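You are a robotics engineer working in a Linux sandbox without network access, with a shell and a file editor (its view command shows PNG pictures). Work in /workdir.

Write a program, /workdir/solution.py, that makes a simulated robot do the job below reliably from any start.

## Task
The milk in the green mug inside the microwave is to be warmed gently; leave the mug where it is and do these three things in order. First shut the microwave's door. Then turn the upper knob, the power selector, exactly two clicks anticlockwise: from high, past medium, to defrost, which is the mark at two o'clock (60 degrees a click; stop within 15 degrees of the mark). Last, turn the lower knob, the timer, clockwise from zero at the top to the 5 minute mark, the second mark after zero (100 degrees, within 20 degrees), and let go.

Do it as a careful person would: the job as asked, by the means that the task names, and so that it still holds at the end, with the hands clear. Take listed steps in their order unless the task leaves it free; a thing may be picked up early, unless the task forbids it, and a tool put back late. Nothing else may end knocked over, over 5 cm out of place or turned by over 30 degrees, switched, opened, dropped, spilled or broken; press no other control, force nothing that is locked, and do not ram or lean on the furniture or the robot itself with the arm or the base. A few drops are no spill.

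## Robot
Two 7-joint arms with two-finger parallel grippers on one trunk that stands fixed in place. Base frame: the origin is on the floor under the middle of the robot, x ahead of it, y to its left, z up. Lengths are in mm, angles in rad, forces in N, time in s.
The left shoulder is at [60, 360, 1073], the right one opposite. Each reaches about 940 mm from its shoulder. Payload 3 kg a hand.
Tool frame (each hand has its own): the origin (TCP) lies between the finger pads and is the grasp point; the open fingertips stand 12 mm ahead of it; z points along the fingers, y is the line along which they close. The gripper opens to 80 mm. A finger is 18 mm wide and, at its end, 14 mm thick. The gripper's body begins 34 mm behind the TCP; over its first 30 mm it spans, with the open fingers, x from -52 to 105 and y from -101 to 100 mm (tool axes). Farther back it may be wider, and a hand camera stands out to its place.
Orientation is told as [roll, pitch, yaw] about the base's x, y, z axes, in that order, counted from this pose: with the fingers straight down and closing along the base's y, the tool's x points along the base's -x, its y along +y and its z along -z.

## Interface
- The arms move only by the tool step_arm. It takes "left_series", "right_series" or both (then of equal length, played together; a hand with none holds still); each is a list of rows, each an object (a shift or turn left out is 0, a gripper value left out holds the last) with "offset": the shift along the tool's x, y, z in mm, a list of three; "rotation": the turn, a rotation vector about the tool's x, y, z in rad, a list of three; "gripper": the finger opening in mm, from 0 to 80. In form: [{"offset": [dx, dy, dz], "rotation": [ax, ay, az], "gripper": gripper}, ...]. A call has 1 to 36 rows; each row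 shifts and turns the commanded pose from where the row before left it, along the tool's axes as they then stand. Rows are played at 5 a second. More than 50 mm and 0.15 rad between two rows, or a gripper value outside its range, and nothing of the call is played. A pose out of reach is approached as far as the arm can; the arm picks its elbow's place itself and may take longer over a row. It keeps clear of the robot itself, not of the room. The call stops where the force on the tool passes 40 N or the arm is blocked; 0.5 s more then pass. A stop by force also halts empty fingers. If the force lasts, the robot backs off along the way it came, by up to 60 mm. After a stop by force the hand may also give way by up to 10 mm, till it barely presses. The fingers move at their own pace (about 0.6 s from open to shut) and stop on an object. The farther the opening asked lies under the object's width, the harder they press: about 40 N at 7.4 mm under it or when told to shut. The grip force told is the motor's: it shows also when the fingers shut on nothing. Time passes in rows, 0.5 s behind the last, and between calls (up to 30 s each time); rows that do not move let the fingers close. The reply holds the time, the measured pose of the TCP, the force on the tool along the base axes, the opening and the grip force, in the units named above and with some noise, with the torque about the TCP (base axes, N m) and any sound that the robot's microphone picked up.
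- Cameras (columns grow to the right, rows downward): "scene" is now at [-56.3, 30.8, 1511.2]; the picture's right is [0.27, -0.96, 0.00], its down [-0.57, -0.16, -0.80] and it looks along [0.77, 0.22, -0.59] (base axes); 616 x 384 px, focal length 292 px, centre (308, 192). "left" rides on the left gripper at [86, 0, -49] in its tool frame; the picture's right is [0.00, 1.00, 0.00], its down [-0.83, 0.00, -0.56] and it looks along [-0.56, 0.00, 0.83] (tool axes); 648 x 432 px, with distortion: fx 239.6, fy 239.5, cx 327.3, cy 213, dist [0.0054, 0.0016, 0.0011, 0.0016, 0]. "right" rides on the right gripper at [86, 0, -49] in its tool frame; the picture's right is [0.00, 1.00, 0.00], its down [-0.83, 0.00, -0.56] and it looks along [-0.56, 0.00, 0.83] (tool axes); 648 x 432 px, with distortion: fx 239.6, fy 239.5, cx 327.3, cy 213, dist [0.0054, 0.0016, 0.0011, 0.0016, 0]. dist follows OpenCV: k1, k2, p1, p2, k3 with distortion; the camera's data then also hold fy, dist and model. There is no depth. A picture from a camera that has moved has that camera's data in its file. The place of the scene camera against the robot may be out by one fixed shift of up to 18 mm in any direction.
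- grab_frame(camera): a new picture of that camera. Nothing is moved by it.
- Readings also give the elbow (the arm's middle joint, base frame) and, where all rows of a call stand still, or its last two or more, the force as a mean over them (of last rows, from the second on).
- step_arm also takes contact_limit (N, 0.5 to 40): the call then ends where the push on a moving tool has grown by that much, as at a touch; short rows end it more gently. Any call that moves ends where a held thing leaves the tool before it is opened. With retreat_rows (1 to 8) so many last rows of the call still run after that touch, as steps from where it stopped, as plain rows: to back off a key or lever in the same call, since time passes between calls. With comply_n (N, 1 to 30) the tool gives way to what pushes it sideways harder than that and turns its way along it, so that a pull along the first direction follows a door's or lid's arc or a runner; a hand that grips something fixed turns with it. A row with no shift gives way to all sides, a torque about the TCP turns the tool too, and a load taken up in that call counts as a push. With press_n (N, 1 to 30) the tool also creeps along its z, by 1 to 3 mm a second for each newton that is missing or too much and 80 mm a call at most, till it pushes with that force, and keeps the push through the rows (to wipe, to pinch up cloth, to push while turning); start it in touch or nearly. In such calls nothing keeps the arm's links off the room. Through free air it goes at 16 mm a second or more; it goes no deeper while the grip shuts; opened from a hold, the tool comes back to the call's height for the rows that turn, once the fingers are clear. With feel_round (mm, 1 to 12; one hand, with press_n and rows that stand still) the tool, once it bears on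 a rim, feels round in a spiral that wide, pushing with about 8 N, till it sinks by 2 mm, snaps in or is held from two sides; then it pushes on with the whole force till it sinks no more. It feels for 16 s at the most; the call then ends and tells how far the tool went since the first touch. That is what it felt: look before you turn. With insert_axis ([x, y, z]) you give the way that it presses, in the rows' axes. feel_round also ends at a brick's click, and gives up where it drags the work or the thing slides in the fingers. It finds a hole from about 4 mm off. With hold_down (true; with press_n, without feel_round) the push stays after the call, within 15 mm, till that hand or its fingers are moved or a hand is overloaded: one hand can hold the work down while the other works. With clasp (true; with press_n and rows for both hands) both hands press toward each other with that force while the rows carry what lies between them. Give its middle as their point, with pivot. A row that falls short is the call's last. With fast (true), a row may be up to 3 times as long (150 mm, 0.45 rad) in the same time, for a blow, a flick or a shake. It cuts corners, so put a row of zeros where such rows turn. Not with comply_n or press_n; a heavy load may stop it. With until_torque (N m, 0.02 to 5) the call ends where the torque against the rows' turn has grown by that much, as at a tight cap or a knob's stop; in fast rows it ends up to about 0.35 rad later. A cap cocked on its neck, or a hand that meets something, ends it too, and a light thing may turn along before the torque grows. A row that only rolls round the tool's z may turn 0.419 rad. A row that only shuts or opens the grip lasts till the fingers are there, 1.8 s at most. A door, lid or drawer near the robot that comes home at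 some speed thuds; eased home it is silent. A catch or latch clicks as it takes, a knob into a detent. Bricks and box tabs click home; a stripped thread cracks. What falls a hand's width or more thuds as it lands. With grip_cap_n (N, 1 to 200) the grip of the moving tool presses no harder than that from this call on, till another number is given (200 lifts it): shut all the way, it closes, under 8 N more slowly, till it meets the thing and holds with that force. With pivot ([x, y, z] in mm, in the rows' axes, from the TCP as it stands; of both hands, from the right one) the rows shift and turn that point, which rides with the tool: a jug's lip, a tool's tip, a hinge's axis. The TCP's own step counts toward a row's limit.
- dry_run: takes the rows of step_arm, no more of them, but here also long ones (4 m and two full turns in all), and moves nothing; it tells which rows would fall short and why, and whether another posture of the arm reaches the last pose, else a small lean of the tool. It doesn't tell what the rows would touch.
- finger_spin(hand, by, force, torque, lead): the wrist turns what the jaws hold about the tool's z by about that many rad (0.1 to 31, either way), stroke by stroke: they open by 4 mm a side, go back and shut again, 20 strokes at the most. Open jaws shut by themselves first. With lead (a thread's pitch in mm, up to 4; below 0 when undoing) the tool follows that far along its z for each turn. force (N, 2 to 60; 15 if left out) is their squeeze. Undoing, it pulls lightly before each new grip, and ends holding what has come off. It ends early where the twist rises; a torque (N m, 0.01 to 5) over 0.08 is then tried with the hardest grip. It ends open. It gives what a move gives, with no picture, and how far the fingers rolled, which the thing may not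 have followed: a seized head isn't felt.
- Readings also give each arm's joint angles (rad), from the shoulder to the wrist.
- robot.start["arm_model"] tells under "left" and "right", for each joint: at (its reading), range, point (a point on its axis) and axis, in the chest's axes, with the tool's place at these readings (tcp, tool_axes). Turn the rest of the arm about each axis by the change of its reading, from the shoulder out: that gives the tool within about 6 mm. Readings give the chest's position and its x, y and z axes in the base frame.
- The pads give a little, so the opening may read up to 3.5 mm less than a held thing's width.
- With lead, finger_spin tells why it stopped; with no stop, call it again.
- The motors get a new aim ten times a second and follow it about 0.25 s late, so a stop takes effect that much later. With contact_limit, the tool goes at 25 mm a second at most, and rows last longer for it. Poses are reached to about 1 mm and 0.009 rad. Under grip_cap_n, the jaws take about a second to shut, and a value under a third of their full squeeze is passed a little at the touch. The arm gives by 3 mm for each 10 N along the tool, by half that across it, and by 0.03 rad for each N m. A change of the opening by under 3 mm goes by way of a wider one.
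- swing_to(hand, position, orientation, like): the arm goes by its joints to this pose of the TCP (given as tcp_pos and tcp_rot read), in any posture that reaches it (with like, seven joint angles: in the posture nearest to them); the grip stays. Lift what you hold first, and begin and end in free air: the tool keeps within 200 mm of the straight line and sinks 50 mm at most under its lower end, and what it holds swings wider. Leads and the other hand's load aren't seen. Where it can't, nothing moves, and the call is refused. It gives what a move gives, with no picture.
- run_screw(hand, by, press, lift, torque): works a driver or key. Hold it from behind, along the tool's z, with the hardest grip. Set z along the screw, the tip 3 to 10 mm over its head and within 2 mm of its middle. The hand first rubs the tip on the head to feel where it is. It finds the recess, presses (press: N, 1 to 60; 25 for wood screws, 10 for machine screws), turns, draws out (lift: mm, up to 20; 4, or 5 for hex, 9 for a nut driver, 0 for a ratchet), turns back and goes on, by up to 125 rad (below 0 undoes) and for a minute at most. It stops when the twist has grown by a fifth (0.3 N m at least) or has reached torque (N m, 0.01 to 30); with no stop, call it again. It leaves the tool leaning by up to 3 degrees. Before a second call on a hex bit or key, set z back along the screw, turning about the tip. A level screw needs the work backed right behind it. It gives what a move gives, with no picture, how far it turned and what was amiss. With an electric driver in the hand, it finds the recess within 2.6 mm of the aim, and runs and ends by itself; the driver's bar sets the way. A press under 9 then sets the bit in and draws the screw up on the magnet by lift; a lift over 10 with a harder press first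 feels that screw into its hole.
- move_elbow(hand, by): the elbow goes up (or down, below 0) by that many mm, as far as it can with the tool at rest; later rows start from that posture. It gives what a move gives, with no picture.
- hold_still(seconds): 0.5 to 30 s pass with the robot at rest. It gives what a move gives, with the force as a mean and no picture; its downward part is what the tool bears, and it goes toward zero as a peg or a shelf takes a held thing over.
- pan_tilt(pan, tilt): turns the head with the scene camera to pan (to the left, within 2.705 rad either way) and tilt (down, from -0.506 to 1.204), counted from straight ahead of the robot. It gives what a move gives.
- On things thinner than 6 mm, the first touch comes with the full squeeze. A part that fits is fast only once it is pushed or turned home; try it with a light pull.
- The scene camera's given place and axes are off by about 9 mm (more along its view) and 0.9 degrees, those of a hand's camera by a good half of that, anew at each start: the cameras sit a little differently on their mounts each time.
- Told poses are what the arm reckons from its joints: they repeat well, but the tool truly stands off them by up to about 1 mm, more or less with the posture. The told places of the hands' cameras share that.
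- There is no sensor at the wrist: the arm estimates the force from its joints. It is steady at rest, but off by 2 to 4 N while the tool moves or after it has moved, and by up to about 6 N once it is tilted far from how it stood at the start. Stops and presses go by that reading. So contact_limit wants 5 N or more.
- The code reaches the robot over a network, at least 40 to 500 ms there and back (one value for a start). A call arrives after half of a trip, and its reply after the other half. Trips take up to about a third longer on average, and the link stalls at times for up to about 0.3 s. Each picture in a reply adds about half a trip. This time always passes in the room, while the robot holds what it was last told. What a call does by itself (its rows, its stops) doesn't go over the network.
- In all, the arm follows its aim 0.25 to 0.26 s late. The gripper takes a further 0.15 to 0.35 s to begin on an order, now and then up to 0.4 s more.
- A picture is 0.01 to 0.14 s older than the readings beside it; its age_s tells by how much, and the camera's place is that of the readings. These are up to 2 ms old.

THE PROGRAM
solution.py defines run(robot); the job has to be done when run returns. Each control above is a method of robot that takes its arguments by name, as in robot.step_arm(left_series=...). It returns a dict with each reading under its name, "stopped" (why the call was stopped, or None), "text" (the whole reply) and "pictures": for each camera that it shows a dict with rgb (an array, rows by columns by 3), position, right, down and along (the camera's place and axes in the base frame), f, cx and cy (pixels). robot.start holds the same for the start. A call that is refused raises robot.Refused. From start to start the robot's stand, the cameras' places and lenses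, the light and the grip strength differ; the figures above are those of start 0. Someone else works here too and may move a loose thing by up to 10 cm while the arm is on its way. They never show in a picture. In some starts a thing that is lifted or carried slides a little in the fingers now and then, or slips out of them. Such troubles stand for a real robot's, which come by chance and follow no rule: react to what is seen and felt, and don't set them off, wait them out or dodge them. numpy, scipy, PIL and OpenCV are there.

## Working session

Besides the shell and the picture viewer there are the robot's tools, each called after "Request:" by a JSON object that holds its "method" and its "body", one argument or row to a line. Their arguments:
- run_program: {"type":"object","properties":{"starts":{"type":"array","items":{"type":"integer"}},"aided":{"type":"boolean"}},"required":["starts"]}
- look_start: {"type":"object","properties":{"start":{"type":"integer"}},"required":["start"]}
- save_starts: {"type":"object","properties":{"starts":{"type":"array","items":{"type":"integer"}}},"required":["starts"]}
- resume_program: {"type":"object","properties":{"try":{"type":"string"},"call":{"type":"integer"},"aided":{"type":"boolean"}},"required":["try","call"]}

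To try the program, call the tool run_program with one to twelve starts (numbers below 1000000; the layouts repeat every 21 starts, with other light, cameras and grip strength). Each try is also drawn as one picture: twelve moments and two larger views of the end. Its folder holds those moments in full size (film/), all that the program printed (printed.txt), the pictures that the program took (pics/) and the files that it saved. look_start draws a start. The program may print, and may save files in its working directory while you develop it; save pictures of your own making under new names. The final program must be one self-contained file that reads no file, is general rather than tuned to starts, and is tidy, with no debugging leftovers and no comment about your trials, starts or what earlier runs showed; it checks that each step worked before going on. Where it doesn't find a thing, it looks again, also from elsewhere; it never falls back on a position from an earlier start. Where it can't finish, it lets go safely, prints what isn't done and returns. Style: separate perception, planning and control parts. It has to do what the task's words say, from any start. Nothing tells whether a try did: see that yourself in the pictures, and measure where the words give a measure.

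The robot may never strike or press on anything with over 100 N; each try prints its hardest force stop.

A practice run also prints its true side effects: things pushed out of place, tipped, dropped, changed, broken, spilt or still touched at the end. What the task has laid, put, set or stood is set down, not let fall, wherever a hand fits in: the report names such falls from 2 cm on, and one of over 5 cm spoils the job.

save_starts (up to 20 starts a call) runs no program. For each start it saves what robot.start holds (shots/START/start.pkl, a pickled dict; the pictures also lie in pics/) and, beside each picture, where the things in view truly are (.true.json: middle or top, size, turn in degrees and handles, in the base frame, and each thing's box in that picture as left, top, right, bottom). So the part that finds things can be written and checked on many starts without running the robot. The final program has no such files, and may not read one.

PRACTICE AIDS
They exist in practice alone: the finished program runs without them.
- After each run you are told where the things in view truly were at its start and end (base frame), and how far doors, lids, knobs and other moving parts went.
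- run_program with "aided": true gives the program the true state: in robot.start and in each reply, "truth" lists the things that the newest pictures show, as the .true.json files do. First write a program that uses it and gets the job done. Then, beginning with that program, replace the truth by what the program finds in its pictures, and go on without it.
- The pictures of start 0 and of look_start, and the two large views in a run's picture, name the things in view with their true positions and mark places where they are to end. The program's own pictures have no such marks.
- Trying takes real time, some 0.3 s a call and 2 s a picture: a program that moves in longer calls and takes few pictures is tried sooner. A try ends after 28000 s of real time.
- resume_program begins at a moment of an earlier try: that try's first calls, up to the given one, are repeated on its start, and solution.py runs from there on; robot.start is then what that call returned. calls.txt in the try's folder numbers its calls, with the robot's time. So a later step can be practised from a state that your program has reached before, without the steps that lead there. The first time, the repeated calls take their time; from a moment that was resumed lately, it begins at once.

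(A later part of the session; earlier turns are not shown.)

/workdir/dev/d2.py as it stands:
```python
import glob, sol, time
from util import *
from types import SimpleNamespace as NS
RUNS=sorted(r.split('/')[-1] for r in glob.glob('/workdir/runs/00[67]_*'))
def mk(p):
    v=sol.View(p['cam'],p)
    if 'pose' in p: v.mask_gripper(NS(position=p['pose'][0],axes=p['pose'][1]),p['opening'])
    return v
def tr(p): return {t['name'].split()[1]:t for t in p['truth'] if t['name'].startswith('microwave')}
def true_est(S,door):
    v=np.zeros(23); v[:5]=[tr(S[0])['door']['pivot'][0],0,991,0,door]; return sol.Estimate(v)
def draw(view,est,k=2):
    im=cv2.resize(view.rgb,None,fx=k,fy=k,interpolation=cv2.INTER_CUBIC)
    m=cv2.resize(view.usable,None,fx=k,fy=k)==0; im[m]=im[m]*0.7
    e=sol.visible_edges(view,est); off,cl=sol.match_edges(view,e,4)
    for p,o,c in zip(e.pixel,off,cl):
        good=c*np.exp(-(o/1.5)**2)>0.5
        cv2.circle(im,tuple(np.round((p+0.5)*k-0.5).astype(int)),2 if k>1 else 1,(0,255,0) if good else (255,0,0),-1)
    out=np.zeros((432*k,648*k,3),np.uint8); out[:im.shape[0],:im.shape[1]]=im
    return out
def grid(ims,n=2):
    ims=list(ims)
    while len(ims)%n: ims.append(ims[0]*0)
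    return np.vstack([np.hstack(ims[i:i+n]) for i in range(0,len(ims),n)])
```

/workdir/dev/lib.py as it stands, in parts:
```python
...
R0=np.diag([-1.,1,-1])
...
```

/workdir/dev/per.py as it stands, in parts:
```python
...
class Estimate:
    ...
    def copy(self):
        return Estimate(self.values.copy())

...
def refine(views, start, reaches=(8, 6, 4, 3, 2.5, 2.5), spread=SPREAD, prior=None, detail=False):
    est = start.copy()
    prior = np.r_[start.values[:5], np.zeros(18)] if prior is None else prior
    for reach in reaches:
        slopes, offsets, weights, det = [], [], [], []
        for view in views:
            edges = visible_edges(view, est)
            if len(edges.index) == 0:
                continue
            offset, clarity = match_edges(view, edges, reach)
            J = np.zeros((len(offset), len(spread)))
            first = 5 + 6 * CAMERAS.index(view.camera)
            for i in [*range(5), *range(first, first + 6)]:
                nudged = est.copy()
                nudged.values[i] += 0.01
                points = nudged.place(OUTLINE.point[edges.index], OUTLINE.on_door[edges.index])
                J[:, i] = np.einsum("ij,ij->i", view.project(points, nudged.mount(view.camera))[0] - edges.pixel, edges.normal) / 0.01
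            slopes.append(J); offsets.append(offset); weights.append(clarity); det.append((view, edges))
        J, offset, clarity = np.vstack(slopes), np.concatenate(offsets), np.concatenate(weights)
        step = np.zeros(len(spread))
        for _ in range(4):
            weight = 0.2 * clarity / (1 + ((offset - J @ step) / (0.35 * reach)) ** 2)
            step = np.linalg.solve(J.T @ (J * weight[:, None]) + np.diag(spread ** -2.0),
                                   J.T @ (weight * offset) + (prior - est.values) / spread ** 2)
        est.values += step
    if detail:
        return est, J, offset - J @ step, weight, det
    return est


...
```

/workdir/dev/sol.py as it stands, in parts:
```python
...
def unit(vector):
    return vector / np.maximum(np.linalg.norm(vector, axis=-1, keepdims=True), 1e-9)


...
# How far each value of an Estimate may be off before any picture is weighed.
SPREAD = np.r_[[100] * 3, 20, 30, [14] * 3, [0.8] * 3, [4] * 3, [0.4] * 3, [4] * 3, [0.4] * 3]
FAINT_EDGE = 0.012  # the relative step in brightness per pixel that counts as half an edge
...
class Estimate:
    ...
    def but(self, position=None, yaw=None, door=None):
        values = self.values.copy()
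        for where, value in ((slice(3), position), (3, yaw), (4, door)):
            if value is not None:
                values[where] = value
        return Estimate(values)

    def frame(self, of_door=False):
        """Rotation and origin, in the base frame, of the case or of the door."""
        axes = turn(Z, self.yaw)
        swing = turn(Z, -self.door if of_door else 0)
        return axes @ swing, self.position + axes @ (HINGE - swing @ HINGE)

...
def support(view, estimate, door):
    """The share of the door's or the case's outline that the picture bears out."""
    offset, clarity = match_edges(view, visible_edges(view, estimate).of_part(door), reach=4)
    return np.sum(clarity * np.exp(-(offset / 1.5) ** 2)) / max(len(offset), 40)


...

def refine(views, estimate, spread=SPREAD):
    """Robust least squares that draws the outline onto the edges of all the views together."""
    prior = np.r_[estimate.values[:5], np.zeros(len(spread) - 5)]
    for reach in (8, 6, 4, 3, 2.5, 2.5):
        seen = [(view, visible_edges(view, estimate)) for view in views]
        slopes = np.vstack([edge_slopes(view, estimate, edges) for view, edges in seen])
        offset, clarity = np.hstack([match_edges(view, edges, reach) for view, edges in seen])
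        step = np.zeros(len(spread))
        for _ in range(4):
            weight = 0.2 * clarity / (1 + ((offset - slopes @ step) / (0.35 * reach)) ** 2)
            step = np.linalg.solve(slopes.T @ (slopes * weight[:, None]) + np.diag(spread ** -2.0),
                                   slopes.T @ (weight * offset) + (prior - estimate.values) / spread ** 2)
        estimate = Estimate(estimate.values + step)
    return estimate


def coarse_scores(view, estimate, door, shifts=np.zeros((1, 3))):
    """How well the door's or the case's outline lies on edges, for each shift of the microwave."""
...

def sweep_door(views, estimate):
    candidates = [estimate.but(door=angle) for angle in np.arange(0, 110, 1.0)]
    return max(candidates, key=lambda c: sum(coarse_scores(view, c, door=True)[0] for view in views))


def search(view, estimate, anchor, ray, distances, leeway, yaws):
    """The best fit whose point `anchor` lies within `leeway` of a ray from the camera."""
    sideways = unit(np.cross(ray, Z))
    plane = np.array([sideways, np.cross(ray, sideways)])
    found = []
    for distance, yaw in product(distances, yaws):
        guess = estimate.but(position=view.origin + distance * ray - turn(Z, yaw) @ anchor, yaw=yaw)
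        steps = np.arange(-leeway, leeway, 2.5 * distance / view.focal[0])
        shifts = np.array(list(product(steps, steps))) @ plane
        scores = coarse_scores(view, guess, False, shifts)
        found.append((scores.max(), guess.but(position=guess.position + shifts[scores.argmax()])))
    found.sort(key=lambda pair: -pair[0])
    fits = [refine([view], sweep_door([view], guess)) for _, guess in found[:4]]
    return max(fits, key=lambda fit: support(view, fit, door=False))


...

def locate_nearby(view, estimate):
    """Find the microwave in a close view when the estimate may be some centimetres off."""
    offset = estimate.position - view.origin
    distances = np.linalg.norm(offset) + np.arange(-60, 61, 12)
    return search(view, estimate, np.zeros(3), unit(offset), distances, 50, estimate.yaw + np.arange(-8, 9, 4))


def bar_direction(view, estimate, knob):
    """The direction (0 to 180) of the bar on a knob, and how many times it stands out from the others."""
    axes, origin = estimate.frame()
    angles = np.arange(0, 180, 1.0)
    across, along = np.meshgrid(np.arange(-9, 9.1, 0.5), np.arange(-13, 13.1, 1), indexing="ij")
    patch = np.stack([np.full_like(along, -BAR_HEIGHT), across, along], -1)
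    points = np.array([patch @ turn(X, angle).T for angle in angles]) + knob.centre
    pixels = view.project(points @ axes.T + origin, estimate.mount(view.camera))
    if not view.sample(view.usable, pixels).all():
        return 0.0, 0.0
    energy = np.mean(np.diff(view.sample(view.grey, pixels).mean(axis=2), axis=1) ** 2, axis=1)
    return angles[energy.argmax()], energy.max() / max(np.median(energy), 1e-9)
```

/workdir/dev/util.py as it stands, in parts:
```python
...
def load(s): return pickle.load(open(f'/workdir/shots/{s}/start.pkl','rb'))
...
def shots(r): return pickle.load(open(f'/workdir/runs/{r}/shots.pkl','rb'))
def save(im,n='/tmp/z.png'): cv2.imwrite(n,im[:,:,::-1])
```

View /tmp/z.png

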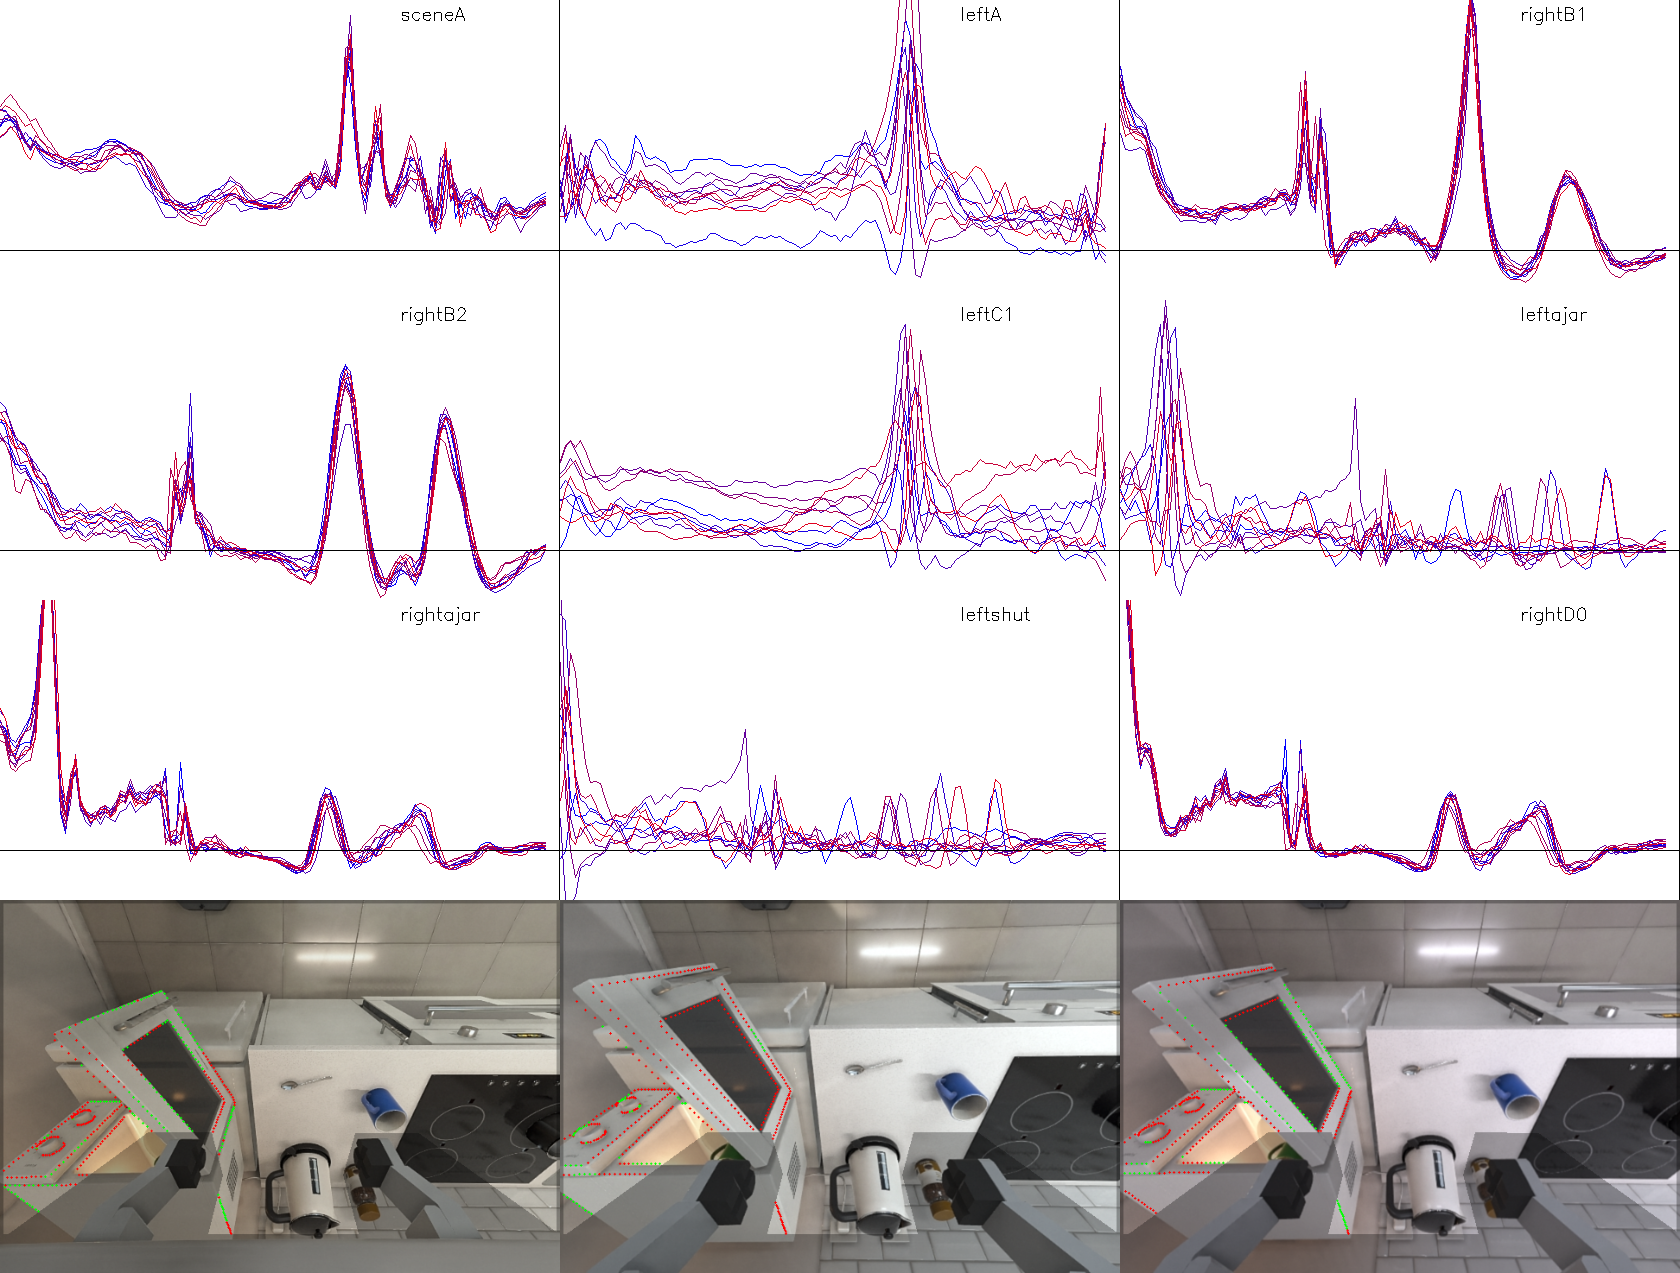

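```bash
cd /workdir/dev; cat > /tmp/v.py <<'E'
import sys; sys.path.insert(0,'/workdir/dev')
from d2 import *
from scipy.spatial.transform import Rotation as Rot
ims=[]
for s in range(40):
    st=load(s); p=st['pictures']['right']; A=Rot.from_euler('xyz',st['right_tcp_rot']).as_matrix()@np.diag([-1,1,-1.])
    c=(np.array(p['position'])-st['right_tcp_pos'])@A
    q=st['pictures']['scene']
    print(s,c,np.array(p['along'])@A,round(p['f']),p['rgb'].shape[:2],np.array(p['dist'])[:2], 'L',round(st['pictures']['left']['f']),'scene',round(q['f']),q['rgb'].shape[:2],np.round(q['position']), 'chest',np.round(st['chest position']))
E
python /tmp/v.py
```

```text
0 [ 85.4   -1.09 -48.7 ] [-0.56 -0.    0.83] 240 (432, 648) [0.01 0.  ] L 240 scene 292 (384, 616) [ -56.   31. 1511.] chest [  -0.   -0. 1073.]
1 [ 85.9   -0.73 -49.07] [-0.56 -0.    0.83] 240 (432, 648) [0.01 0.  ] L 240 scene 230 (384, 616) [ -56.   23. 1509.] chest [  -0.    0. 1073.]
2 [ 86.8   0.2 -49. ] [-0.56 -0.    0.83] 240 (432, 648) [0.01 0.  ] L 240 scene 255 (384, 616) [ -56.    8. 1503.] chest [   0.    0. 1073.]
3 [ 86.7   0.5 -49.2] [-0.56  0.    0.83] 240 (432, 648) [0.01 0.  ] L 240 scene 238 (384, 616) [ -59.  -11. 1500.] chest [   0.   -0. 1073.]
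4 [ 86.2    0.33 -49.  ] [-0.56  0.    0.83] 240 (432, 648) [0.01 0.  ] L 240 scene 311 (384, 616) [ -50.   -4. 1517.] chest [  -0.    0. 1073.]
5 [ 86.8  -0.4 -49.1] [-0.56  0.    0.83] 240 (432, 648) [0.01 0.  ] L 240 scene 310 (384, 616) [ -52.  -11. 1512.] chest [   0.    0. 1073.]
6 [ 85.4   0.4 -49.3] [-0.56  0.    0.83] 240 (432, 648) [0.01 0.  ] L 240 scene 268 (384, 616) [ -62.   18. 1496.] chest [   0.   -0. 1073.]
7 [ 85.5   0.5 -49. ] [-0.56  0.    0.83] 240 (432, 648) [0.01 0.  ] L 240 scene 239 (384, 616) [ -59.    1. 1499.] chest [  -0.   -0. 1073.]
8 [ 85.2    0.03 -48.9 ] [-0.56  0.    0.83] 240 (432, 648) [0.01 0.  ] L 240 scene 238 (384, 616) [ -55.  -13. 1506.] chest [   0.    0. 1073.]
9 [ 85.9   0.8 -48.8] [-0.56  0.    0.83] 240 (432, 648) [0.01 0.  ] L 240 scene 315 (384, 616) [ -56.   -8. 1503.] chest [   0.    0. 1073.]
10 [ 85.15  -0.57 -48.85] [-0.56  0.    0.83] 240 (432, 648) [0.01 0.  ] L 240 scene 261 (384, 616) [ -63.    5. 1492.] chest [   0.   -0. 1073.]
11 [ 85.3    0.53 -48.73] [-0.56  0.    0.83] 240 (432, 648) [0.01 0.  ] L 240 scene 269 (384, 616) [ -59.   29. 1506.] chest [  -0.    0. 1073.]
12 [ 85.4   0.8 -49.2] [-0.56  0.    0.83] 240 (432, 648) [0.01 0.  ] L 240 scene 281 (384, 616) [ -56.   -3. 1503.] chest [   0.    0. 1073.]
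13 [ 85.3  -0.7 -49.3] [-0.56  0.    0.83] 240 (432, 648) [0.01 0.  ] L 240 scene 258 (384, 616) [ -51.   21. 1519.] chest [   0.    0. 1073.]
14 [ 86.9    0.43 -48.9 ] [-0.56 -0.    0.83] 240 (432, 648) [0.01 0.  ] L 240 scene 312 (384, 616) [ -56.   -1. 1503.] chest [  -0.    0. 1073.]
15 [ 86.2   0.5 -48.9] [-0.56  0.    0.83] 240 (432, 648) [0.01 0.  ] L 240 scene 309 (384, 616) [ -56.   -7. 1503.] chest [   0.   -0. 1073.]
16 [ 86.6   0.9 -49. ] [-0.56  0.    0.83] 240 (432, 648) [0.01 0.  ] L 240 scene 312 (384, 616) [ -53.   28. 1517.] chest [  -0.    0. 1073.]
17 [ 86.1   -0.88 -49.17] [-0.56  0.    0.83] 240 (432, 648) [0.01 0.  ] L 240 scene 317 (384, 616) [ -62.   24. 1498.] chest [  -0.   -0. 1073.]
18 [ 85.4    0.06 -49.2 ] [-0.56 -0.    0.83] 240 (432, 648) [0.01 0.  ] L 240 scene 276 (384, 616) [ -62.   -8. 1494.] chest [   0.   -0. 1073.]
19 [ 87.8   0.  -48.1] [-0.56 -0.    0.83] 240 (432, 648) [0.01 0.  ] L 240 scene 299 (384, 616) [ -55.   22. 1510.] chest [   0.   -0. 1073.]
20 [ 86.7   0.5 -49. ] [-0.56 -0.    0.83] 240 (432, 648) [0.01 0.  ] L 240 scene 317 (384, 616) [ -59.   -4. 1499.] chest [  -0.    0. 1073.]
21 [ 86.8   0.1 -49.1] [-0.56 -0.    0.83] 240 (432, 648) [0.01 0.  ] L 240 scene 264 (384, 616) [ -52.    6. 1511.] chest [   0.   -0. 1073.]
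22 [ 85.25  -0.6  -48.86] [-0.56 -0.    0.83] 240 (432, 648) [0.01 0.  ] L 240 scene 250 (384, 616) [ -49.    5. 1518.] chest [   0.    0. 1073.]
23 [ 86.5   1.  -48.9] [-0.56  0.    0.83] 240 (432, 648) [0.01 0.  ] L 240 scene 271 (384, 616) [ -62.    5. 1493.] chest [  -0.    0. 1073.]
24 [ 87.1   0.  -48.9] [-0.56 -0.    0.83] 240 (432, 648) [0.01 0.  ] L 240 scene 252 (384, 616) [ -51.   27. 1520.] chest [  -0.   -0. 1073.]
25 [ 87.2   -0.4  -48.83] [-0.56  0.    0.83] 240 (432, 648) [0.01 0.  ] L 240 scene 257 (384, 616) [ -55.   32. 1515.] chest [   0.   -0. 1073.]
26 [ 86.4  -0.5 -48.9] [-0.56 -0.    0.83] 240 (432, 648) [0.01 0.  ] L 240 scene 291 (384, 616) [ -58.    8. 1501.] chest [   0.   -0. 1073.]
27 [ 85.8  -0.7 -49.1] [-0.56 -0.    0.83] 240 (432, 648) [0.01 0.  ] L 240 scene 293 (384, 616) [ -63.   26. 1498.] chest [   0.    0. 1073.]
28 [ 85.6    0.97 -48.9 ] [-0.56 -0.    0.83] 240 (432, 648) [0.01 0.  ] L 240 scene 231 (384, 616) [ -64.    9. 1492.] chest [   0.    0. 1073.]
29 [ 87.    -0.3  -48.97] [-0.56 -0.    0.83] 240 (432, 648) [0.01 0.  ] L 240 scene 232 (384, 616) [ -64.  -14. 1492.] chest [  -0.   -0. 1073.]
30 [ 86.8   -0.3  -49.07] [-0.56  0.    0.83] 240 (432, 648) [0.01 0.  ] L 240 scene 263 (384, 616) [ -61.   21. 1499.] chest [   0.   -0. 1073.]
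31 [ 85.8   -1.1  -48.87] [-0.56  0.    0.83] 240 (432, 648) [0.01 0.  ] L 240 scene 318 (384, 616) [ -57.   27. 1507.] chest [  -0.   -0. 1073.]
32 [ 86.8   0.1 -48.8] [-0.56 -0.    0.83] 240 (432, 648) [0.01 0.  ] L 240 scene 318 (384, 616) [ -59.    5. 1498.] chest [  -0.   -0. 1073.]
33 [ 86.6  -0.4 -49. ] [-0.56  0.    0.83] 240 (432, 648) [0.01 0.  ] L 240 scene 314 (384, 616) [ -55.   12. 1507.] chest [  -0.    0. 1073.]
34 [ 86.1    0.65 -49.1 ] [-0.56 -0.    0.83] 240 (432, 648) [0.01 0.  ] L 240 scene 280 (384, 616) [ -60.   -1. 1497.] chest [   0.   -0. 1073.]
35 [ 86.65  -0.75 -49.04] [-0.56  0.    0.83] 240 (432, 648) [0.01 0.  ] L 240 scene 245 (384, 616) [ -54.   33. 1519.] chest [   0.   -0. 1073.]
36 [ 86.91  -0.33 -48.95] [-0.56 -0.    0.83] 240 (432, 648) [0.01 0.  ] L 240 scene 278 (384, 616) [ -65.   14. 1491.] chest [   0.   -0. 1073.]
37 [ 86.5   0.5 -49. ] [-0.56  0.    0.83] 240 (432, 648) [0.01 0.  ] L 240 scene 236 (384, 616) [ -51.    8. 1515.] chest [   0.    0. 1073.]
38 [ 86.4   0.7 -48.6] [-0.56  0.    0.83] 240 (432, 648) [0.01 0.  ] L 240 scene 296 (384, 616) [ -60.   27. 1503.] chest [  -0.   -0. 1073.]
39 [ 86.5   1.  -48.7] [-0.56 -0.    0.83] 240 (432, 648) [0.01 0.  ] L 240 scene 277 (384, 616) [ -54.  -14. 1510.] chest [  -0.   -0. 1073.]
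```

```bash
cd /workdir/dev; cat > /tmp/v.py <<'E'
import sys; sys.path.insert(0,'/workdir/dev')
from d2 import *
G,M=pickle.load(open('cal.pkl','rb'))
for k,v in M.items(): print(k,v[6:])
ims=[]
for s in range(40):
    st=load(s)
    ims.append(st['pictures']['right']['rgb'][250:,60:600][::2,::2])
save(grid(ims,5))
E
python /tmp/v.py
```

```text
006_start10 [  0.54   2.63 -10.63   0.11  -0.68  -0.09   1.37   0.33  -2.23  -0.05  -0.42   0.34]
006_start3 [-1.64  1.57 12.72 -0.    0.24 -0.4  -3.85  4.32  2.72  0.04 -0.03  0.45]
007_start11 [ 1.77 -1.32  4.91  0.32 -0.3  -0.33 -3.66  0.32 -3.04 -0.29 -0.08 -0.11]
007_start13 [ 0.44 -2.12 -5.55  0.04 -0.08 -0.33 -4.41  1.05 -2.   -0.24 -0.16 -0.43]
007_start16 [-2.95 -0.38  0.33 -0.15 -0.6   0.16  4.07  0.17 -1.1   0.03 -0.06  0.51]
007_start2 [ 0.58  1.17 -6.87  0.07 -0.22 -0.03 -1.79 -0.28 -2.68  0.54 -0.17  0.  ]
007_start23 [ 2.27 -1.61  4.74  0.3  -0.2   0.25 -1.86  5.82  1.35 -0.   -0.22  0.29]
007_start28 [-1.27 -1.33  1.73  0.15 -0.13 -0.24  5.25  2.87  7.16 -0.01  0.24  0.32]
007_start7 [ -3.66  -2.06   2.32   0.28  -0.01   0.27   2.25  -0.63 -10.49  -0.12  -0.12  -0.24]
007_start9 [-4.49  1.2   7.61  0.09 -0.02  0.1  -3.   -0.45 -4.82 -0.38  0.08  0.31]
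```

View /tmp/z.png

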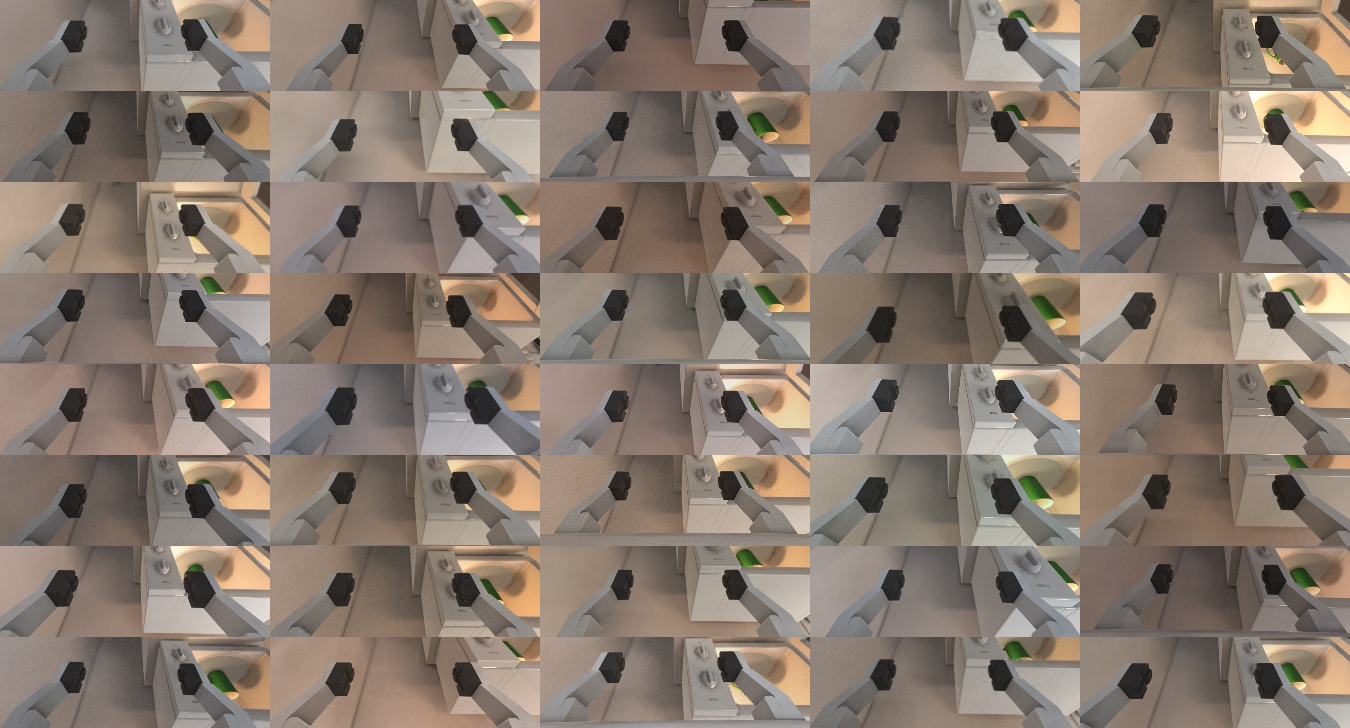

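```bash
cd /workdir/dev; python - <<'E'
s=open('sol.py').read()
s=s.replace("SPREAD = np.r_[[100] * 3, 20, 30, [14] * 3, [0.8] * 3, [4] * 3, [0.4] * 3, [4] * 3, [0.4] * 3]",
"SPREAD = np.r_[[100] * 3, 20, 30, [14] * 3, [0.8] * 3, [3.5, 3.5, 7, 0.4, 0.4, 0.4] * 2]")
s=s.replace("for reach in (8, 6, 4, 3, 2.5, 2.5):","for reach in reaches:").replace("def refine(views, estimate, spread=SPREAD):","def refine(views, estimate, reaches=(14, 10, 7, 5, 3.5, 2.5, 2.5), spread=SPREAD):")
old=s[s.index("def sweep_door"):s.index("def search")]
new='''def door_guesses(views, estimate):
    """The estimate at the three door angles that suit the views best, best first."""
    guesses = [estimate.but(door=angle) for angle in range(111)]
    scores = np.array([sum(coarse_scores(view, guess, door=True)[0] for view in views) for guess in guesses])
    peaks = np.flatnonzero(scores == maximum_filter1d(scores, 9))
    return [guesses[i] for i in peaks[np.argsort(-scores[peaks])][:3]]


def fit_door(views, estimate):
    fits = [refine(views, guess) for guess in door_guesses(views, estimate)]
    return max(fits, key=lambda fit: sum(support(view, fit, door=True) for view in views))


'''
s=s.replace(old,new)
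s=s.replace("refine([view], sweep_door([view], guess)) for _, guess in found[:4]","refine([view], door_guesses([view], guess)[0], reaches=(6, 4, 3, 2.5)) for _, guess in found[:4]")
s=s.replace("from scipy.spatial","from scipy.ndimage import maximum_filter1d\nfrom scipy.spatial")
open('sol.py','w').write(s)
E
cat > t4.py <<'E'
from d2 import *
import sys
rng=np.random.default_rng(int(sys.argv[1])); k=float(sys.argv[2])
def kerr(e,t): 
    R,p=e.frame();R0,p0=t.frame(); c=np.array([0,-173.5,0]); return R@c+p-R0@c-p0
for r in RUNS:
    S=shots(r); t=true_est(S,70); V=[mk(s) for s in S]
    m={c:rng.normal(size=3)*[3,3,7]*k for c in sol.CAMERAS}
    for v in V: v.origin=v.origin+m[v.camera]@v.axes
    e=t.but(position=t.position+rng.uniform(-30,30,3),yaw=rng.uniform(-3,3))
    e=sol.locate_nearby(V[3],e); s1=sol.support(V[3],e,False)
    O=[V[3],V[4],V[1]]
    e=sol.fit_door(O,e)
    sup=lambda O:' '.join('%.2f/%.2f'%(sol.support(v,e,False),sol.support(v,e,True)) for v in O)
    print(r[4:],'m',m['right'].round(),'%.2f'%s1,(e.values-t.values)[:5].round(1),sup(O),end=' | ')
    O.append(V[6]); e=sol.refine(O,e)
    print((e.values-t.values)[:5].round(1),sup(O[-1:]))
    ea=sol.fit_door([V[9]],e); 
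    e=sol.fit_door([V[12]],e); print('      ajar %.1f shut %.1f'%(ea.door,e.door),sup([V[12]]),end=' | ')
    sp=sol.SPREAD.copy(); sp[4]=0.01; e=e.but(door=0)
    D=[V[i] for i in (12,14,13,15)]
    e=sol.refine(D,e,spread=sp); print(kerr(e,t).round(1),'%.2f'%e.yaw,sup(D),end=' | ')
    out=[]
    for v,s in zip(V,S):
        if s['tag'] in('KP','KT'):
            a,q=sol.bar_direction(v,e,sol.POWER if s['tag']=='KP' else sol.TIMER); tt=tr(s)['power' if s['tag']=='KP' else 'timer']['now']
            out.append('%.0f(%.0f)'%((a-tt+90)%180-90,q))
    print(' '.join(out))
E
python t4.py 0 0 > /tmp/a.txt & python t4.py 1 1.3 > /tmp/b.txt; wait; cat /tmp/a.txt; echo; cat /tmp/b.txt
```

```text
start10 m [ 0.  0. -0.] 0.77 [ 1.5 -0.3 -4.5  0.1  0. ] 0.77/0.83 0.83/0.56 0.58/0.93 | [-1.  -2.5 -1.8 -0.1 -0. ] 0.72/0.91
      ajar 9.7 shut -0.2 0.76/0.85 | [ 1.1  0.7 -0.3] 0.25 0.76/0.82 0.69/0.88 0.60/0.96 0.58/0.73 | 0(76) 0(47) -1(62) 0(51) -0(38) 0(102) -1(86)
start3 m [ 0. -0.  0.] 0.77 [-4.1 -1.1  6.9  0.   0. ] 0.75/0.72 0.80/0.49 0.51/0.91 | [-0.7  0.3  1.8 -0.3 -0.2] 0.73/0.88
      ajar 9.9 shut -0.2 0.74/0.86 | [-2.   0.3 -0.3] -0.10 0.74/0.85 0.69/0.91 0.54/0.95 0.47/0.74 | 0(61) 0(57) -1(64) -0(48) -0(34) -0(64) -2(45)
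start11 m [-0.  0.  0.] 0.77 [ 0.1 -2.6  0.6  0.  -0.1] 0.76/0.80 0.81/0.59 0.52/0.86 | [-1.4 -0.9 -0.3 -0.1 -0.2] 0.71/0.78
      ajar 9.5 shut -0.2 0.74/0.89 | [ 1.2 -0.7 -0.4] -0.09 0.73/0.88 0.72/0.91 0.59/0.91 0.49/0.93 | 0(68) 0(53) -0(97) -0(51) 0(43) 0(76) -2(63)
start13 m [-0.  0.  0.] 0.82 [ 3.3 -1.5 -2.2  0.3  0.1] 0.79/0.79 0.82/0.54 0.54/0.89 | [-0.2 -0.4 -0.6  0.1 -0.1] 0.69/0.84
      ajar 9.4 shut -0.2 0.79/0.87 | [-2.7 -0.9 -0.6] 0.19 0.77/0.83 0.79/0.87 0.67/0.91 0.55/0.95 | 0(91) 0(86) 0(81) -0(61) -0(59) 1(90) -1(52)
start16 m [-0. -0. -0.] 0.78 [-1.3  1.9  0.1 -0.3 -0. ] 0.77/0.86 0.84/0.56 0.57/0.86 | [-1.6 -1.3  2.4 -0.3 -0.1] 0.71/0.81
      ajar 9.7 shut -0.2 0.78/0.88 | [-0.6  0.2 -0.1] -0.04 0.76/0.86 0.77/0.86 0.64/0.93 0.63/0.94 | 0(105) 0(64) -1(92) -0(70) 0(49) -0(80) -1(54)
start2 m [ 0.  0. -0.] 0.83 [ 2.7 -1.9 -3.7 -0.   0. ] 0.81/0.83 0.83/0.58 0.59/0.92 | [-1.5 -1.4 -1.9 -0.2 -0.2] 0.77/0.84
      ajar 9.8 shut -0.2 0.79/0.88 | [ 0.8 -0.4  0.2] 0.17 0.77/0.87 0.78/0.92 0.68/0.95 0.70/0.95 | 0(85) 0(97) 0(93) -0(70) -0(57) -1(77) -1(55)
start23 m [-0. -0. -0.] 0.83 [-0.6 -3.3  5.7 -0.2 -0.1] 0.83/0.86 0.86/0.59 0.56/0.91 | [-0.2 -0.2  2.9 -0.3 -0.1] 0.72/0.88
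      ajar 9.7 shut -0.1 0.78/0.86 | [-0.2  1.   0.3] 0.21 0.77/0.84 0.80/0.89 0.69/0.89 0.63/0.95 | 0(114) 1(123) 0(128) -0(87) 0(78) -0(96) -1(92)
start28 m [ 0.  0. -0.] 0.81 [-1.9  2.7  4.  -0.  -0.3] 0.80/0.76 0.85/0.55 0.58/0.88 | [ 0.8  1.3  3.4 -0.1 -0.2] 0.76/0.85
      ajar 9.6 shut -0.1 0.78/0.86 | [1.1 1.3 0. ] 0.06 0.78/0.82 0.79/0.79 0.67/0.91 0.58/0.91 | 0(72) 0(77) -1(83) 0(71) 0(57) -0(86) -1(84)
start7 m [-0.  0. -0.] 0.80 [ 3.6  2.8 -4.6  0.   0. ] 0.77/0.76 0.81/0.61 0.50/0.84 | [-0.7  0.8  0.9 -0.1 -0.2] 0.72/0.79
      ajar 9.6 shut -0.2 0.79/0.86 | [ 0.1  0.5 -0.5] 0.03 0.76/0.82 0.76/0.90 0.65/0.92 0.58/0.94 | 0(62) 1(60) 0(60) 0(63) -0(58) 0(80) -1(56)
start9 m [ 0.  0. -0.] 0.83 [-1.7  0.3  0.6 -0.2 -0.1] 0.82/0.85 0.86/0.58 0.53/0.89 | [-1.9 -0.7  0.7 -0.3 -0.2] 0.74/0.87
      ajar 9.7 shut -0.2 0.77/0.86 | [1.1 0.4 0.1] 0.10 0.76/0.86 0.80/0.93 0.69/0.93 0.71/0.94 | 0(84) 0(82) 0(79) 0(64) 0(50) 0(122) -2(70)

start10 m [-2.  2.  3.] 0.77 [ 5.5 -1.7 -7.8  0.1 -0.1] 0.77/0.83 0.83/0.57 0.58/0.93 | [-1.2 -2.6 -2.6 -0.1 -0.1] 0.71/0.90
      ajar 9.7 shut -0.2 0.76/0.85 | [ 0.7  0.8 -0.2] 0.14 0.76/0.83 0.69/0.88 0.59/0.72 0.57/0.72 | 0(75) 0(46) -1(62) 0(52) -0(37) 0(106) -1(87)
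start3 m [-1.  0. -3.] 0.77 [-7.7 -0.4  9.8  0.  -0. ] 0.75/0.72 0.80/0.49 0.51/0.91 | [-0.6  0.8  2.1 -0.2 -0.2] 0.74/0.88
      ajar 9.9 shut -0.2 0.74/0.86 | [-2.   0.2 -0.2] -0.16 0.74/0.85 0.68/0.91 0.54/0.94 0.48/0.73 | 0(61) 0(57) -1(64) -0(49) -0(35) -0(64) -2(45)
start11 m [-1.  8.  6.] 0.77 [ 1.  -1.7 -2.8 -0.1 -0.2] 0.76/0.80 0.81/0.59 0.49/0.79 | [-1.4 -0.9  0.1 -0.2 -0.2] 0.70/0.77
      ajar 9.5 shut -0.2 0.74/0.89 | [ 0.9 -0.7 -0.4] -0.07 0.73/0.88 0.72/0.92 0.59/0.91 0.57/0.93 | 0(68) 0(55) -0(98) -0(51) 0(43) 0(76) -2(64)
start13 m [ 0.  0. -5.] 0.82 [-0.5 -1.8 -0.9  0.3  0.1] 0.79/0.79 0.82/0.54 0.54/0.90 | [-0.7 -0.8 -1.9  0.1 -0.1] 0.69/0.85
      ajar 9.4 shut -0.2 0.79/0.87 | [-2.8 -0.9 -0.6] 0.19 0.77/0.83 0.80/0.88 0.66/0.91 0.56/0.95 | 0(92) 0(86) 0(81) -0(61) -0(59) 1(89) -1(52)
start16 m [-5. -1.  0.] 0.78 [ 1.1  2.7  1.  -0.3 -0.1] 0.78/0.85 0.83/0.57 0.57/0.85 | [-1.   0.3  4.4 -0.2 -0.1] 0.71/0.81
      ajar 9.7 shut -0.2 0.78/0.88 | [-0.5  0.2 -0.1] -0.00 0.77/0.86 0.75/0.86 0.64/0.93 0.65/0.94 | 0(105) 0(66) -1(92) -0(70) 0(50) -0(81) -1(54)
start2 m [-1. -3.  7.] 0.83 [10.  -3.8 -7.5  0.1  0. ] 0.82/0.83 0.83/0.58 0.58/0.91 | [-1.4 -1.3 -2.3 -0.2 -0.2] 0.76/0.85
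      ajar 9.8 shut -0.2 0.79/0.88 | [ 1.2 -0.4  0.2] 0.15 0.77/0.87 0.78/0.92 0.67/0.95 0.70/0.95 | 0(85) 0(98) 0(93) -0(70) -0(57) -1(77) -1(55)
start23 m [ 3.  3. -6.] 0.83 [-9.8 -4.6  8.7 -0.2 -0. ] 0.83/0.86 0.86/0.59 0.57/0.91 | [-1.2 -1.6 -0.1 -0.3 -0.1] 0.72/0.88
      ajar 9.7 shut -0.1 0.78/0.86 | [-0.4  0.9  0.3] 0.26 0.76/0.85 0.80/0.89 0.69/0.90 0.63/0.95 | 0(113) 1(122) 0(125) -0(87) 0(77) -0(97) -1(92)
start28 m [ 0. -6.  3.] 0.81 [-4.5  5.   6.3  0.1 -0. ] 0.80/0.77 0.85/0.53 0.56/0.91 | [ 1.4  2.3  3.1  0.1 -0.2] 0.76/0.85
      ajar 9.6 shut -0.1 0.78/0.86 | [1.6 1.2 0.1] 0.12 0.77/0.86 0.79/0.79 0.67/0.91 0.59/0.91 | 0(72) 0(78) 0(83) 0(72) 0(58) -0(86) -1(85)
start7 m [-3.  1. -2.] 0.79 [ 6.2  1.3 -3.6 -0.  -0.1] 0.77/0.75 0.81/0.62 0.50/0.82 | [-0.3  1.6  2.6 -0.1 -0.3] 0.70/0.79
      ajar 9.6 shut -0.2 0.79/0.86 | [-0.   0.5 -0.6] 0.02 0.76/0.83 0.76/0.90 0.65/0.92 0.58/0.94 | 0(62) 0(60) 0(60) 0(63) -0(58) 0(80) -1(56)
start9 m [ 2. 10. -9.] 0.83 [-17.1   1.8   4.   -0.2  -0.2] 0.82/0.85 0.85/0.59 0.52/0.87 | [-3.3 -2.4 -3.2 -0.4 -0.3] 0.75/0.86
      ajar 9.7 shut -0.2 0.77/0.87 | [0.2 0.4 0. ] 0.09 0.76/0.86 0.80/0.92 0.68/0.93 0.71/0.95 | 0(83) 0(82) 0(78) 0(64) 0(49) -0(123) -1(70)
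```

```bash
cd /workdir/dev; python - <<'E'
s=open('sol.py').read()
old=s[s.index("def locate_nearby"):s.index("def bar_direction")]
new='''def locate_nearby(view, estimate):
    """The microwave in a close view, where the estimate may be a hand's width off."""
    offset = estimate.position - view.origin
    distances = np.linalg.norm(offset) + np.arange(-112, 113, 14)
    fit = search(view, estimate, np.zeros(3), unit(offset), distances, 112, estimate.yaw + np.arange(-5, 6, 5))
    return fit_door([view], fit)


'''
s=s.replace(old,new); open('sol.py','w').write(s)
E
cat > t5.py <<'E'
from d2 import *
rng=np.random.default_rng(3)
for r in RUNS:
    S=shots(r); V=[mk(s) for s in S]; out=[]
    for i,d0,d in ((3,70,70),(9,70,10),(12,70,0),(12,0,0)):
        t=true_est(S,d); a=rng.uniform(0,6.3)
        e=t.but(position=t.position+[100*np.cos(a),100*np.sin(a),rng.uniform(-20,20)],yaw=rng.uniform(-5,5),door=d0)
        t0=time.time(); e=sol.locate_nearby(V[i],e)
        out.append('%.0f d%.1f %.2f/%.2f'%(np.linalg.norm(e.position-t.position),e.door-d,sol.support(V[i],e,False),sol.support(V[i],e,True)))
    print(r,' | '.join(out),'%.1fs'%(time.time()-t0))
E
cat > t6.py <<'E'
from d2 import *
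def kerr(e,t): 
    R,p=e.frame();R0,p0=t.frame(); c=np.array([0,-173.5,0]); return R@c+p-R0@c-p0
sp=sol.SPREAD.copy(); sp[4]=0.01
res={}
for r in RUNS[2:]:
    S=shots(r); V=[mk(s) for s in S]; t=true_est(S,0)
    e0=sol.fit_door([V[12]],t).but(door=0)
    for ids in ((12,13,14,15),(12,13,14,15,16),(12,13,14,15,16,17,18),(12,13,15,16)):
        e=sol.refine([V[i] for i in ids],e0,spread=sp); res.setdefault(ids,[]).append(kerr(e,t))
    print(r,' '.join('%.2f/%.2f'%(sol.support(V[i],e,False),sol.support(V[i],e,True)) for i in (16,17,18,20,23,24)),end=' wrong: ')
    for d in ([0,4,0],[0,10,0],[0,0,10],[10,0,0],[0,30,0],[0,0,30],[30,30,0]):
        w=e.but(position=e.position+d); print('%.2f/%.2f/%.0f'%(sol.support(V[17],w,False),sol.support(V[17],w,True),sol.bar_direction(V[17],w,sol.POWER)[1]),end=' ')
    print()
for k,v in res.items(): v=np.array(v); print(k,v.mean(0),v.std(0),abs(v).max(0))
E
python t5.py > /tmp/a.txt & python t6.py > /tmp/b.txt; wait; cat /tmp/a.txt /tmp/b.txt
```

```text
006_start10 3 d-0.3 0.77/0.86 | 3 d-0.3 0.72/0.79 | 3 d-0.2 0.76/0.85 | 3 d-0.2 0.76/0.85 3.0s
006_start3 8 d-0.4 0.77/0.81 | 7 d-0.1 0.73/0.80 | 7 d-0.2 0.74/0.86 | 7 d-0.2 0.74/0.87 3.3s
007_start11 4 d-0.3 0.77/0.83 | 4 d-0.5 0.74/0.79 | 4 d-0.2 0.74/0.89 | 4 d-0.2 0.74/0.89 3.2s
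007_start13 4 d-0.2 0.82/0.89 | 3 d-0.6 0.79/0.78 | 3 d-0.2 0.79/0.87 | 3 d-0.2 0.79/0.87 5.3s
007_start16 4 d-0.5 0.78/0.90 | 3 d-0.3 0.73/0.83 | 3 d-0.2 0.78/0.88 | 3 d-0.2 0.78/0.88 4.6s
007_start2 3 d-0.3 0.83/0.90 | 3 d-0.2 0.77/0.76 | 3 d-0.2 0.79/0.88 | 3 d-0.2 0.79/0.88 6.1s
007_start23 7 d-0.3 0.83/0.90 | 5 d-0.3 0.78/0.79 | 5 d-0.1 0.78/0.86 | 5 d-0.1 0.78/0.87 3.4s
007_start28 8 d-0.4 0.81/0.79 | 8 d-0.4 0.75/0.76 | 8 d-0.1 0.78/0.86 | 8 d-0.1 0.78/0.86 6.1s
007_start7 11 d-0.2 0.79/0.85 | 10 d-0.4 0.76/0.80 | 11 d-0.2 0.78/0.86 | 11 d-0.2 0.78/0.86 5.7s
007_start9 7 d-0.2 0.83/0.86 | 7 d-0.3 0.77/0.77 | 7 d-0.2 0.77/0.87 | 7 d-0.2 0.77/0.87 3.7s
007_start11 0.57/0.93 0.58/0.79 0.71/0.77 0.60/0.85 0.71/0.73 0.62/0.89 wrong: 0.15/0.33/66 0.14/0.33/28 0.36/0.51/17 0.08/0.09/71 0.16/0.28/6 0.38/0.42/0 0.09/0.07/26 
007_start13 0.64/0.92 0.41/0.62 0.72/0.81 0.60/0.89 0.71/0.80 0.56/0.53 wrong: 0.15/0.43/87 0.20/0.41/46 0.18/0.36/17 0.19/0.14/91 0.21/0.33/6 0.19/0.21/0 0.12/0.12/18 
007_start16 0.61/0.94 0.64/0.69 0.73/0.68 0.64/0.66 0.68/0.71 0.71/0.95 wrong: 0.19/0.39/90 0.16/0.39/37 0.41/0.40/27 0.11/0.05/108 0.18/0.29/24 0.41/0.29/0 0.13/0.07/20 
007_start2 0.63/0.95 0.59/0.79 0.74/0.75 0.59/0.76 0.68/0.73 0.72/0.96 wrong: 0.15/0.43/85 0.15/0.39/47 0.33/0.46/19 0.12/0.06/91 0.14/0.33/7 0.32/0.31/0 0.11/0.05/39 
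007_start23 0.66/0.88 0.62/0.84 0.77/0.77 0.61/0.87 0.74/0.77 0.67/0.92 wrong: 0.15/0.40/108 0.14/0.34/55 0.38/0.45/28 0.10/0.07/114 0.16/0.27/5 0.40/0.40/0 0.09/0.04/26 
007_start28 0.64/0.95 0.63/0.58 0.75/0.55 0.58/0.64 0.71/0.58 0.69/0.92 wrong: 0.16/0.33/71 0.15/0.30/42 0.40/0.31/0 0.09/0.14/70 0.18/0.20/162 0.38/0.28/0 0.12/0.06/21 
007_start7 0.61/0.88 0.54/0.81 0.68/0.87 0.53/0.84 0.63/0.78 0.64/0.97 wrong: 0.17/0.48/63 0.18/0.45/48 0.39/0.51/22 0.16/0.06/71 0.22/0.42/6 0.39/0.38/0 0.17/0.14/25 
007_start9 0.58/0.89 0.63/0.87 0.75/0.81 0.63/0.88 0.68/0.75 0.71/0.97 wrong: 0.15/0.41/89 0.16/0.40/52 0.39/0.55/23 0.11/0.11/93 0.17/0.32/5 0.39/0.43/0 0.11/0.08/32 
(12, 13, 14, 15) [ 0.09  0.16 -0.12] [1.21 0.72 0.32] [2.68 1.25 0.59]
(12, 13, 14, 15, 16) [ 0.14  0.12 -0.06] [0.48 0.75 0.26] [0.93 1.23 0.47]
(12, 13, 14, 15, 16, 17, 18) [ 0.16  0.12 -0.04] [0.47 0.73 0.28] [0.83 1.24 0.45]
(12, 13, 15, 16) [ 0.43  0.11 -0.07] [0.94 0.73 0.34] [2.1  1.23 0.62]
```

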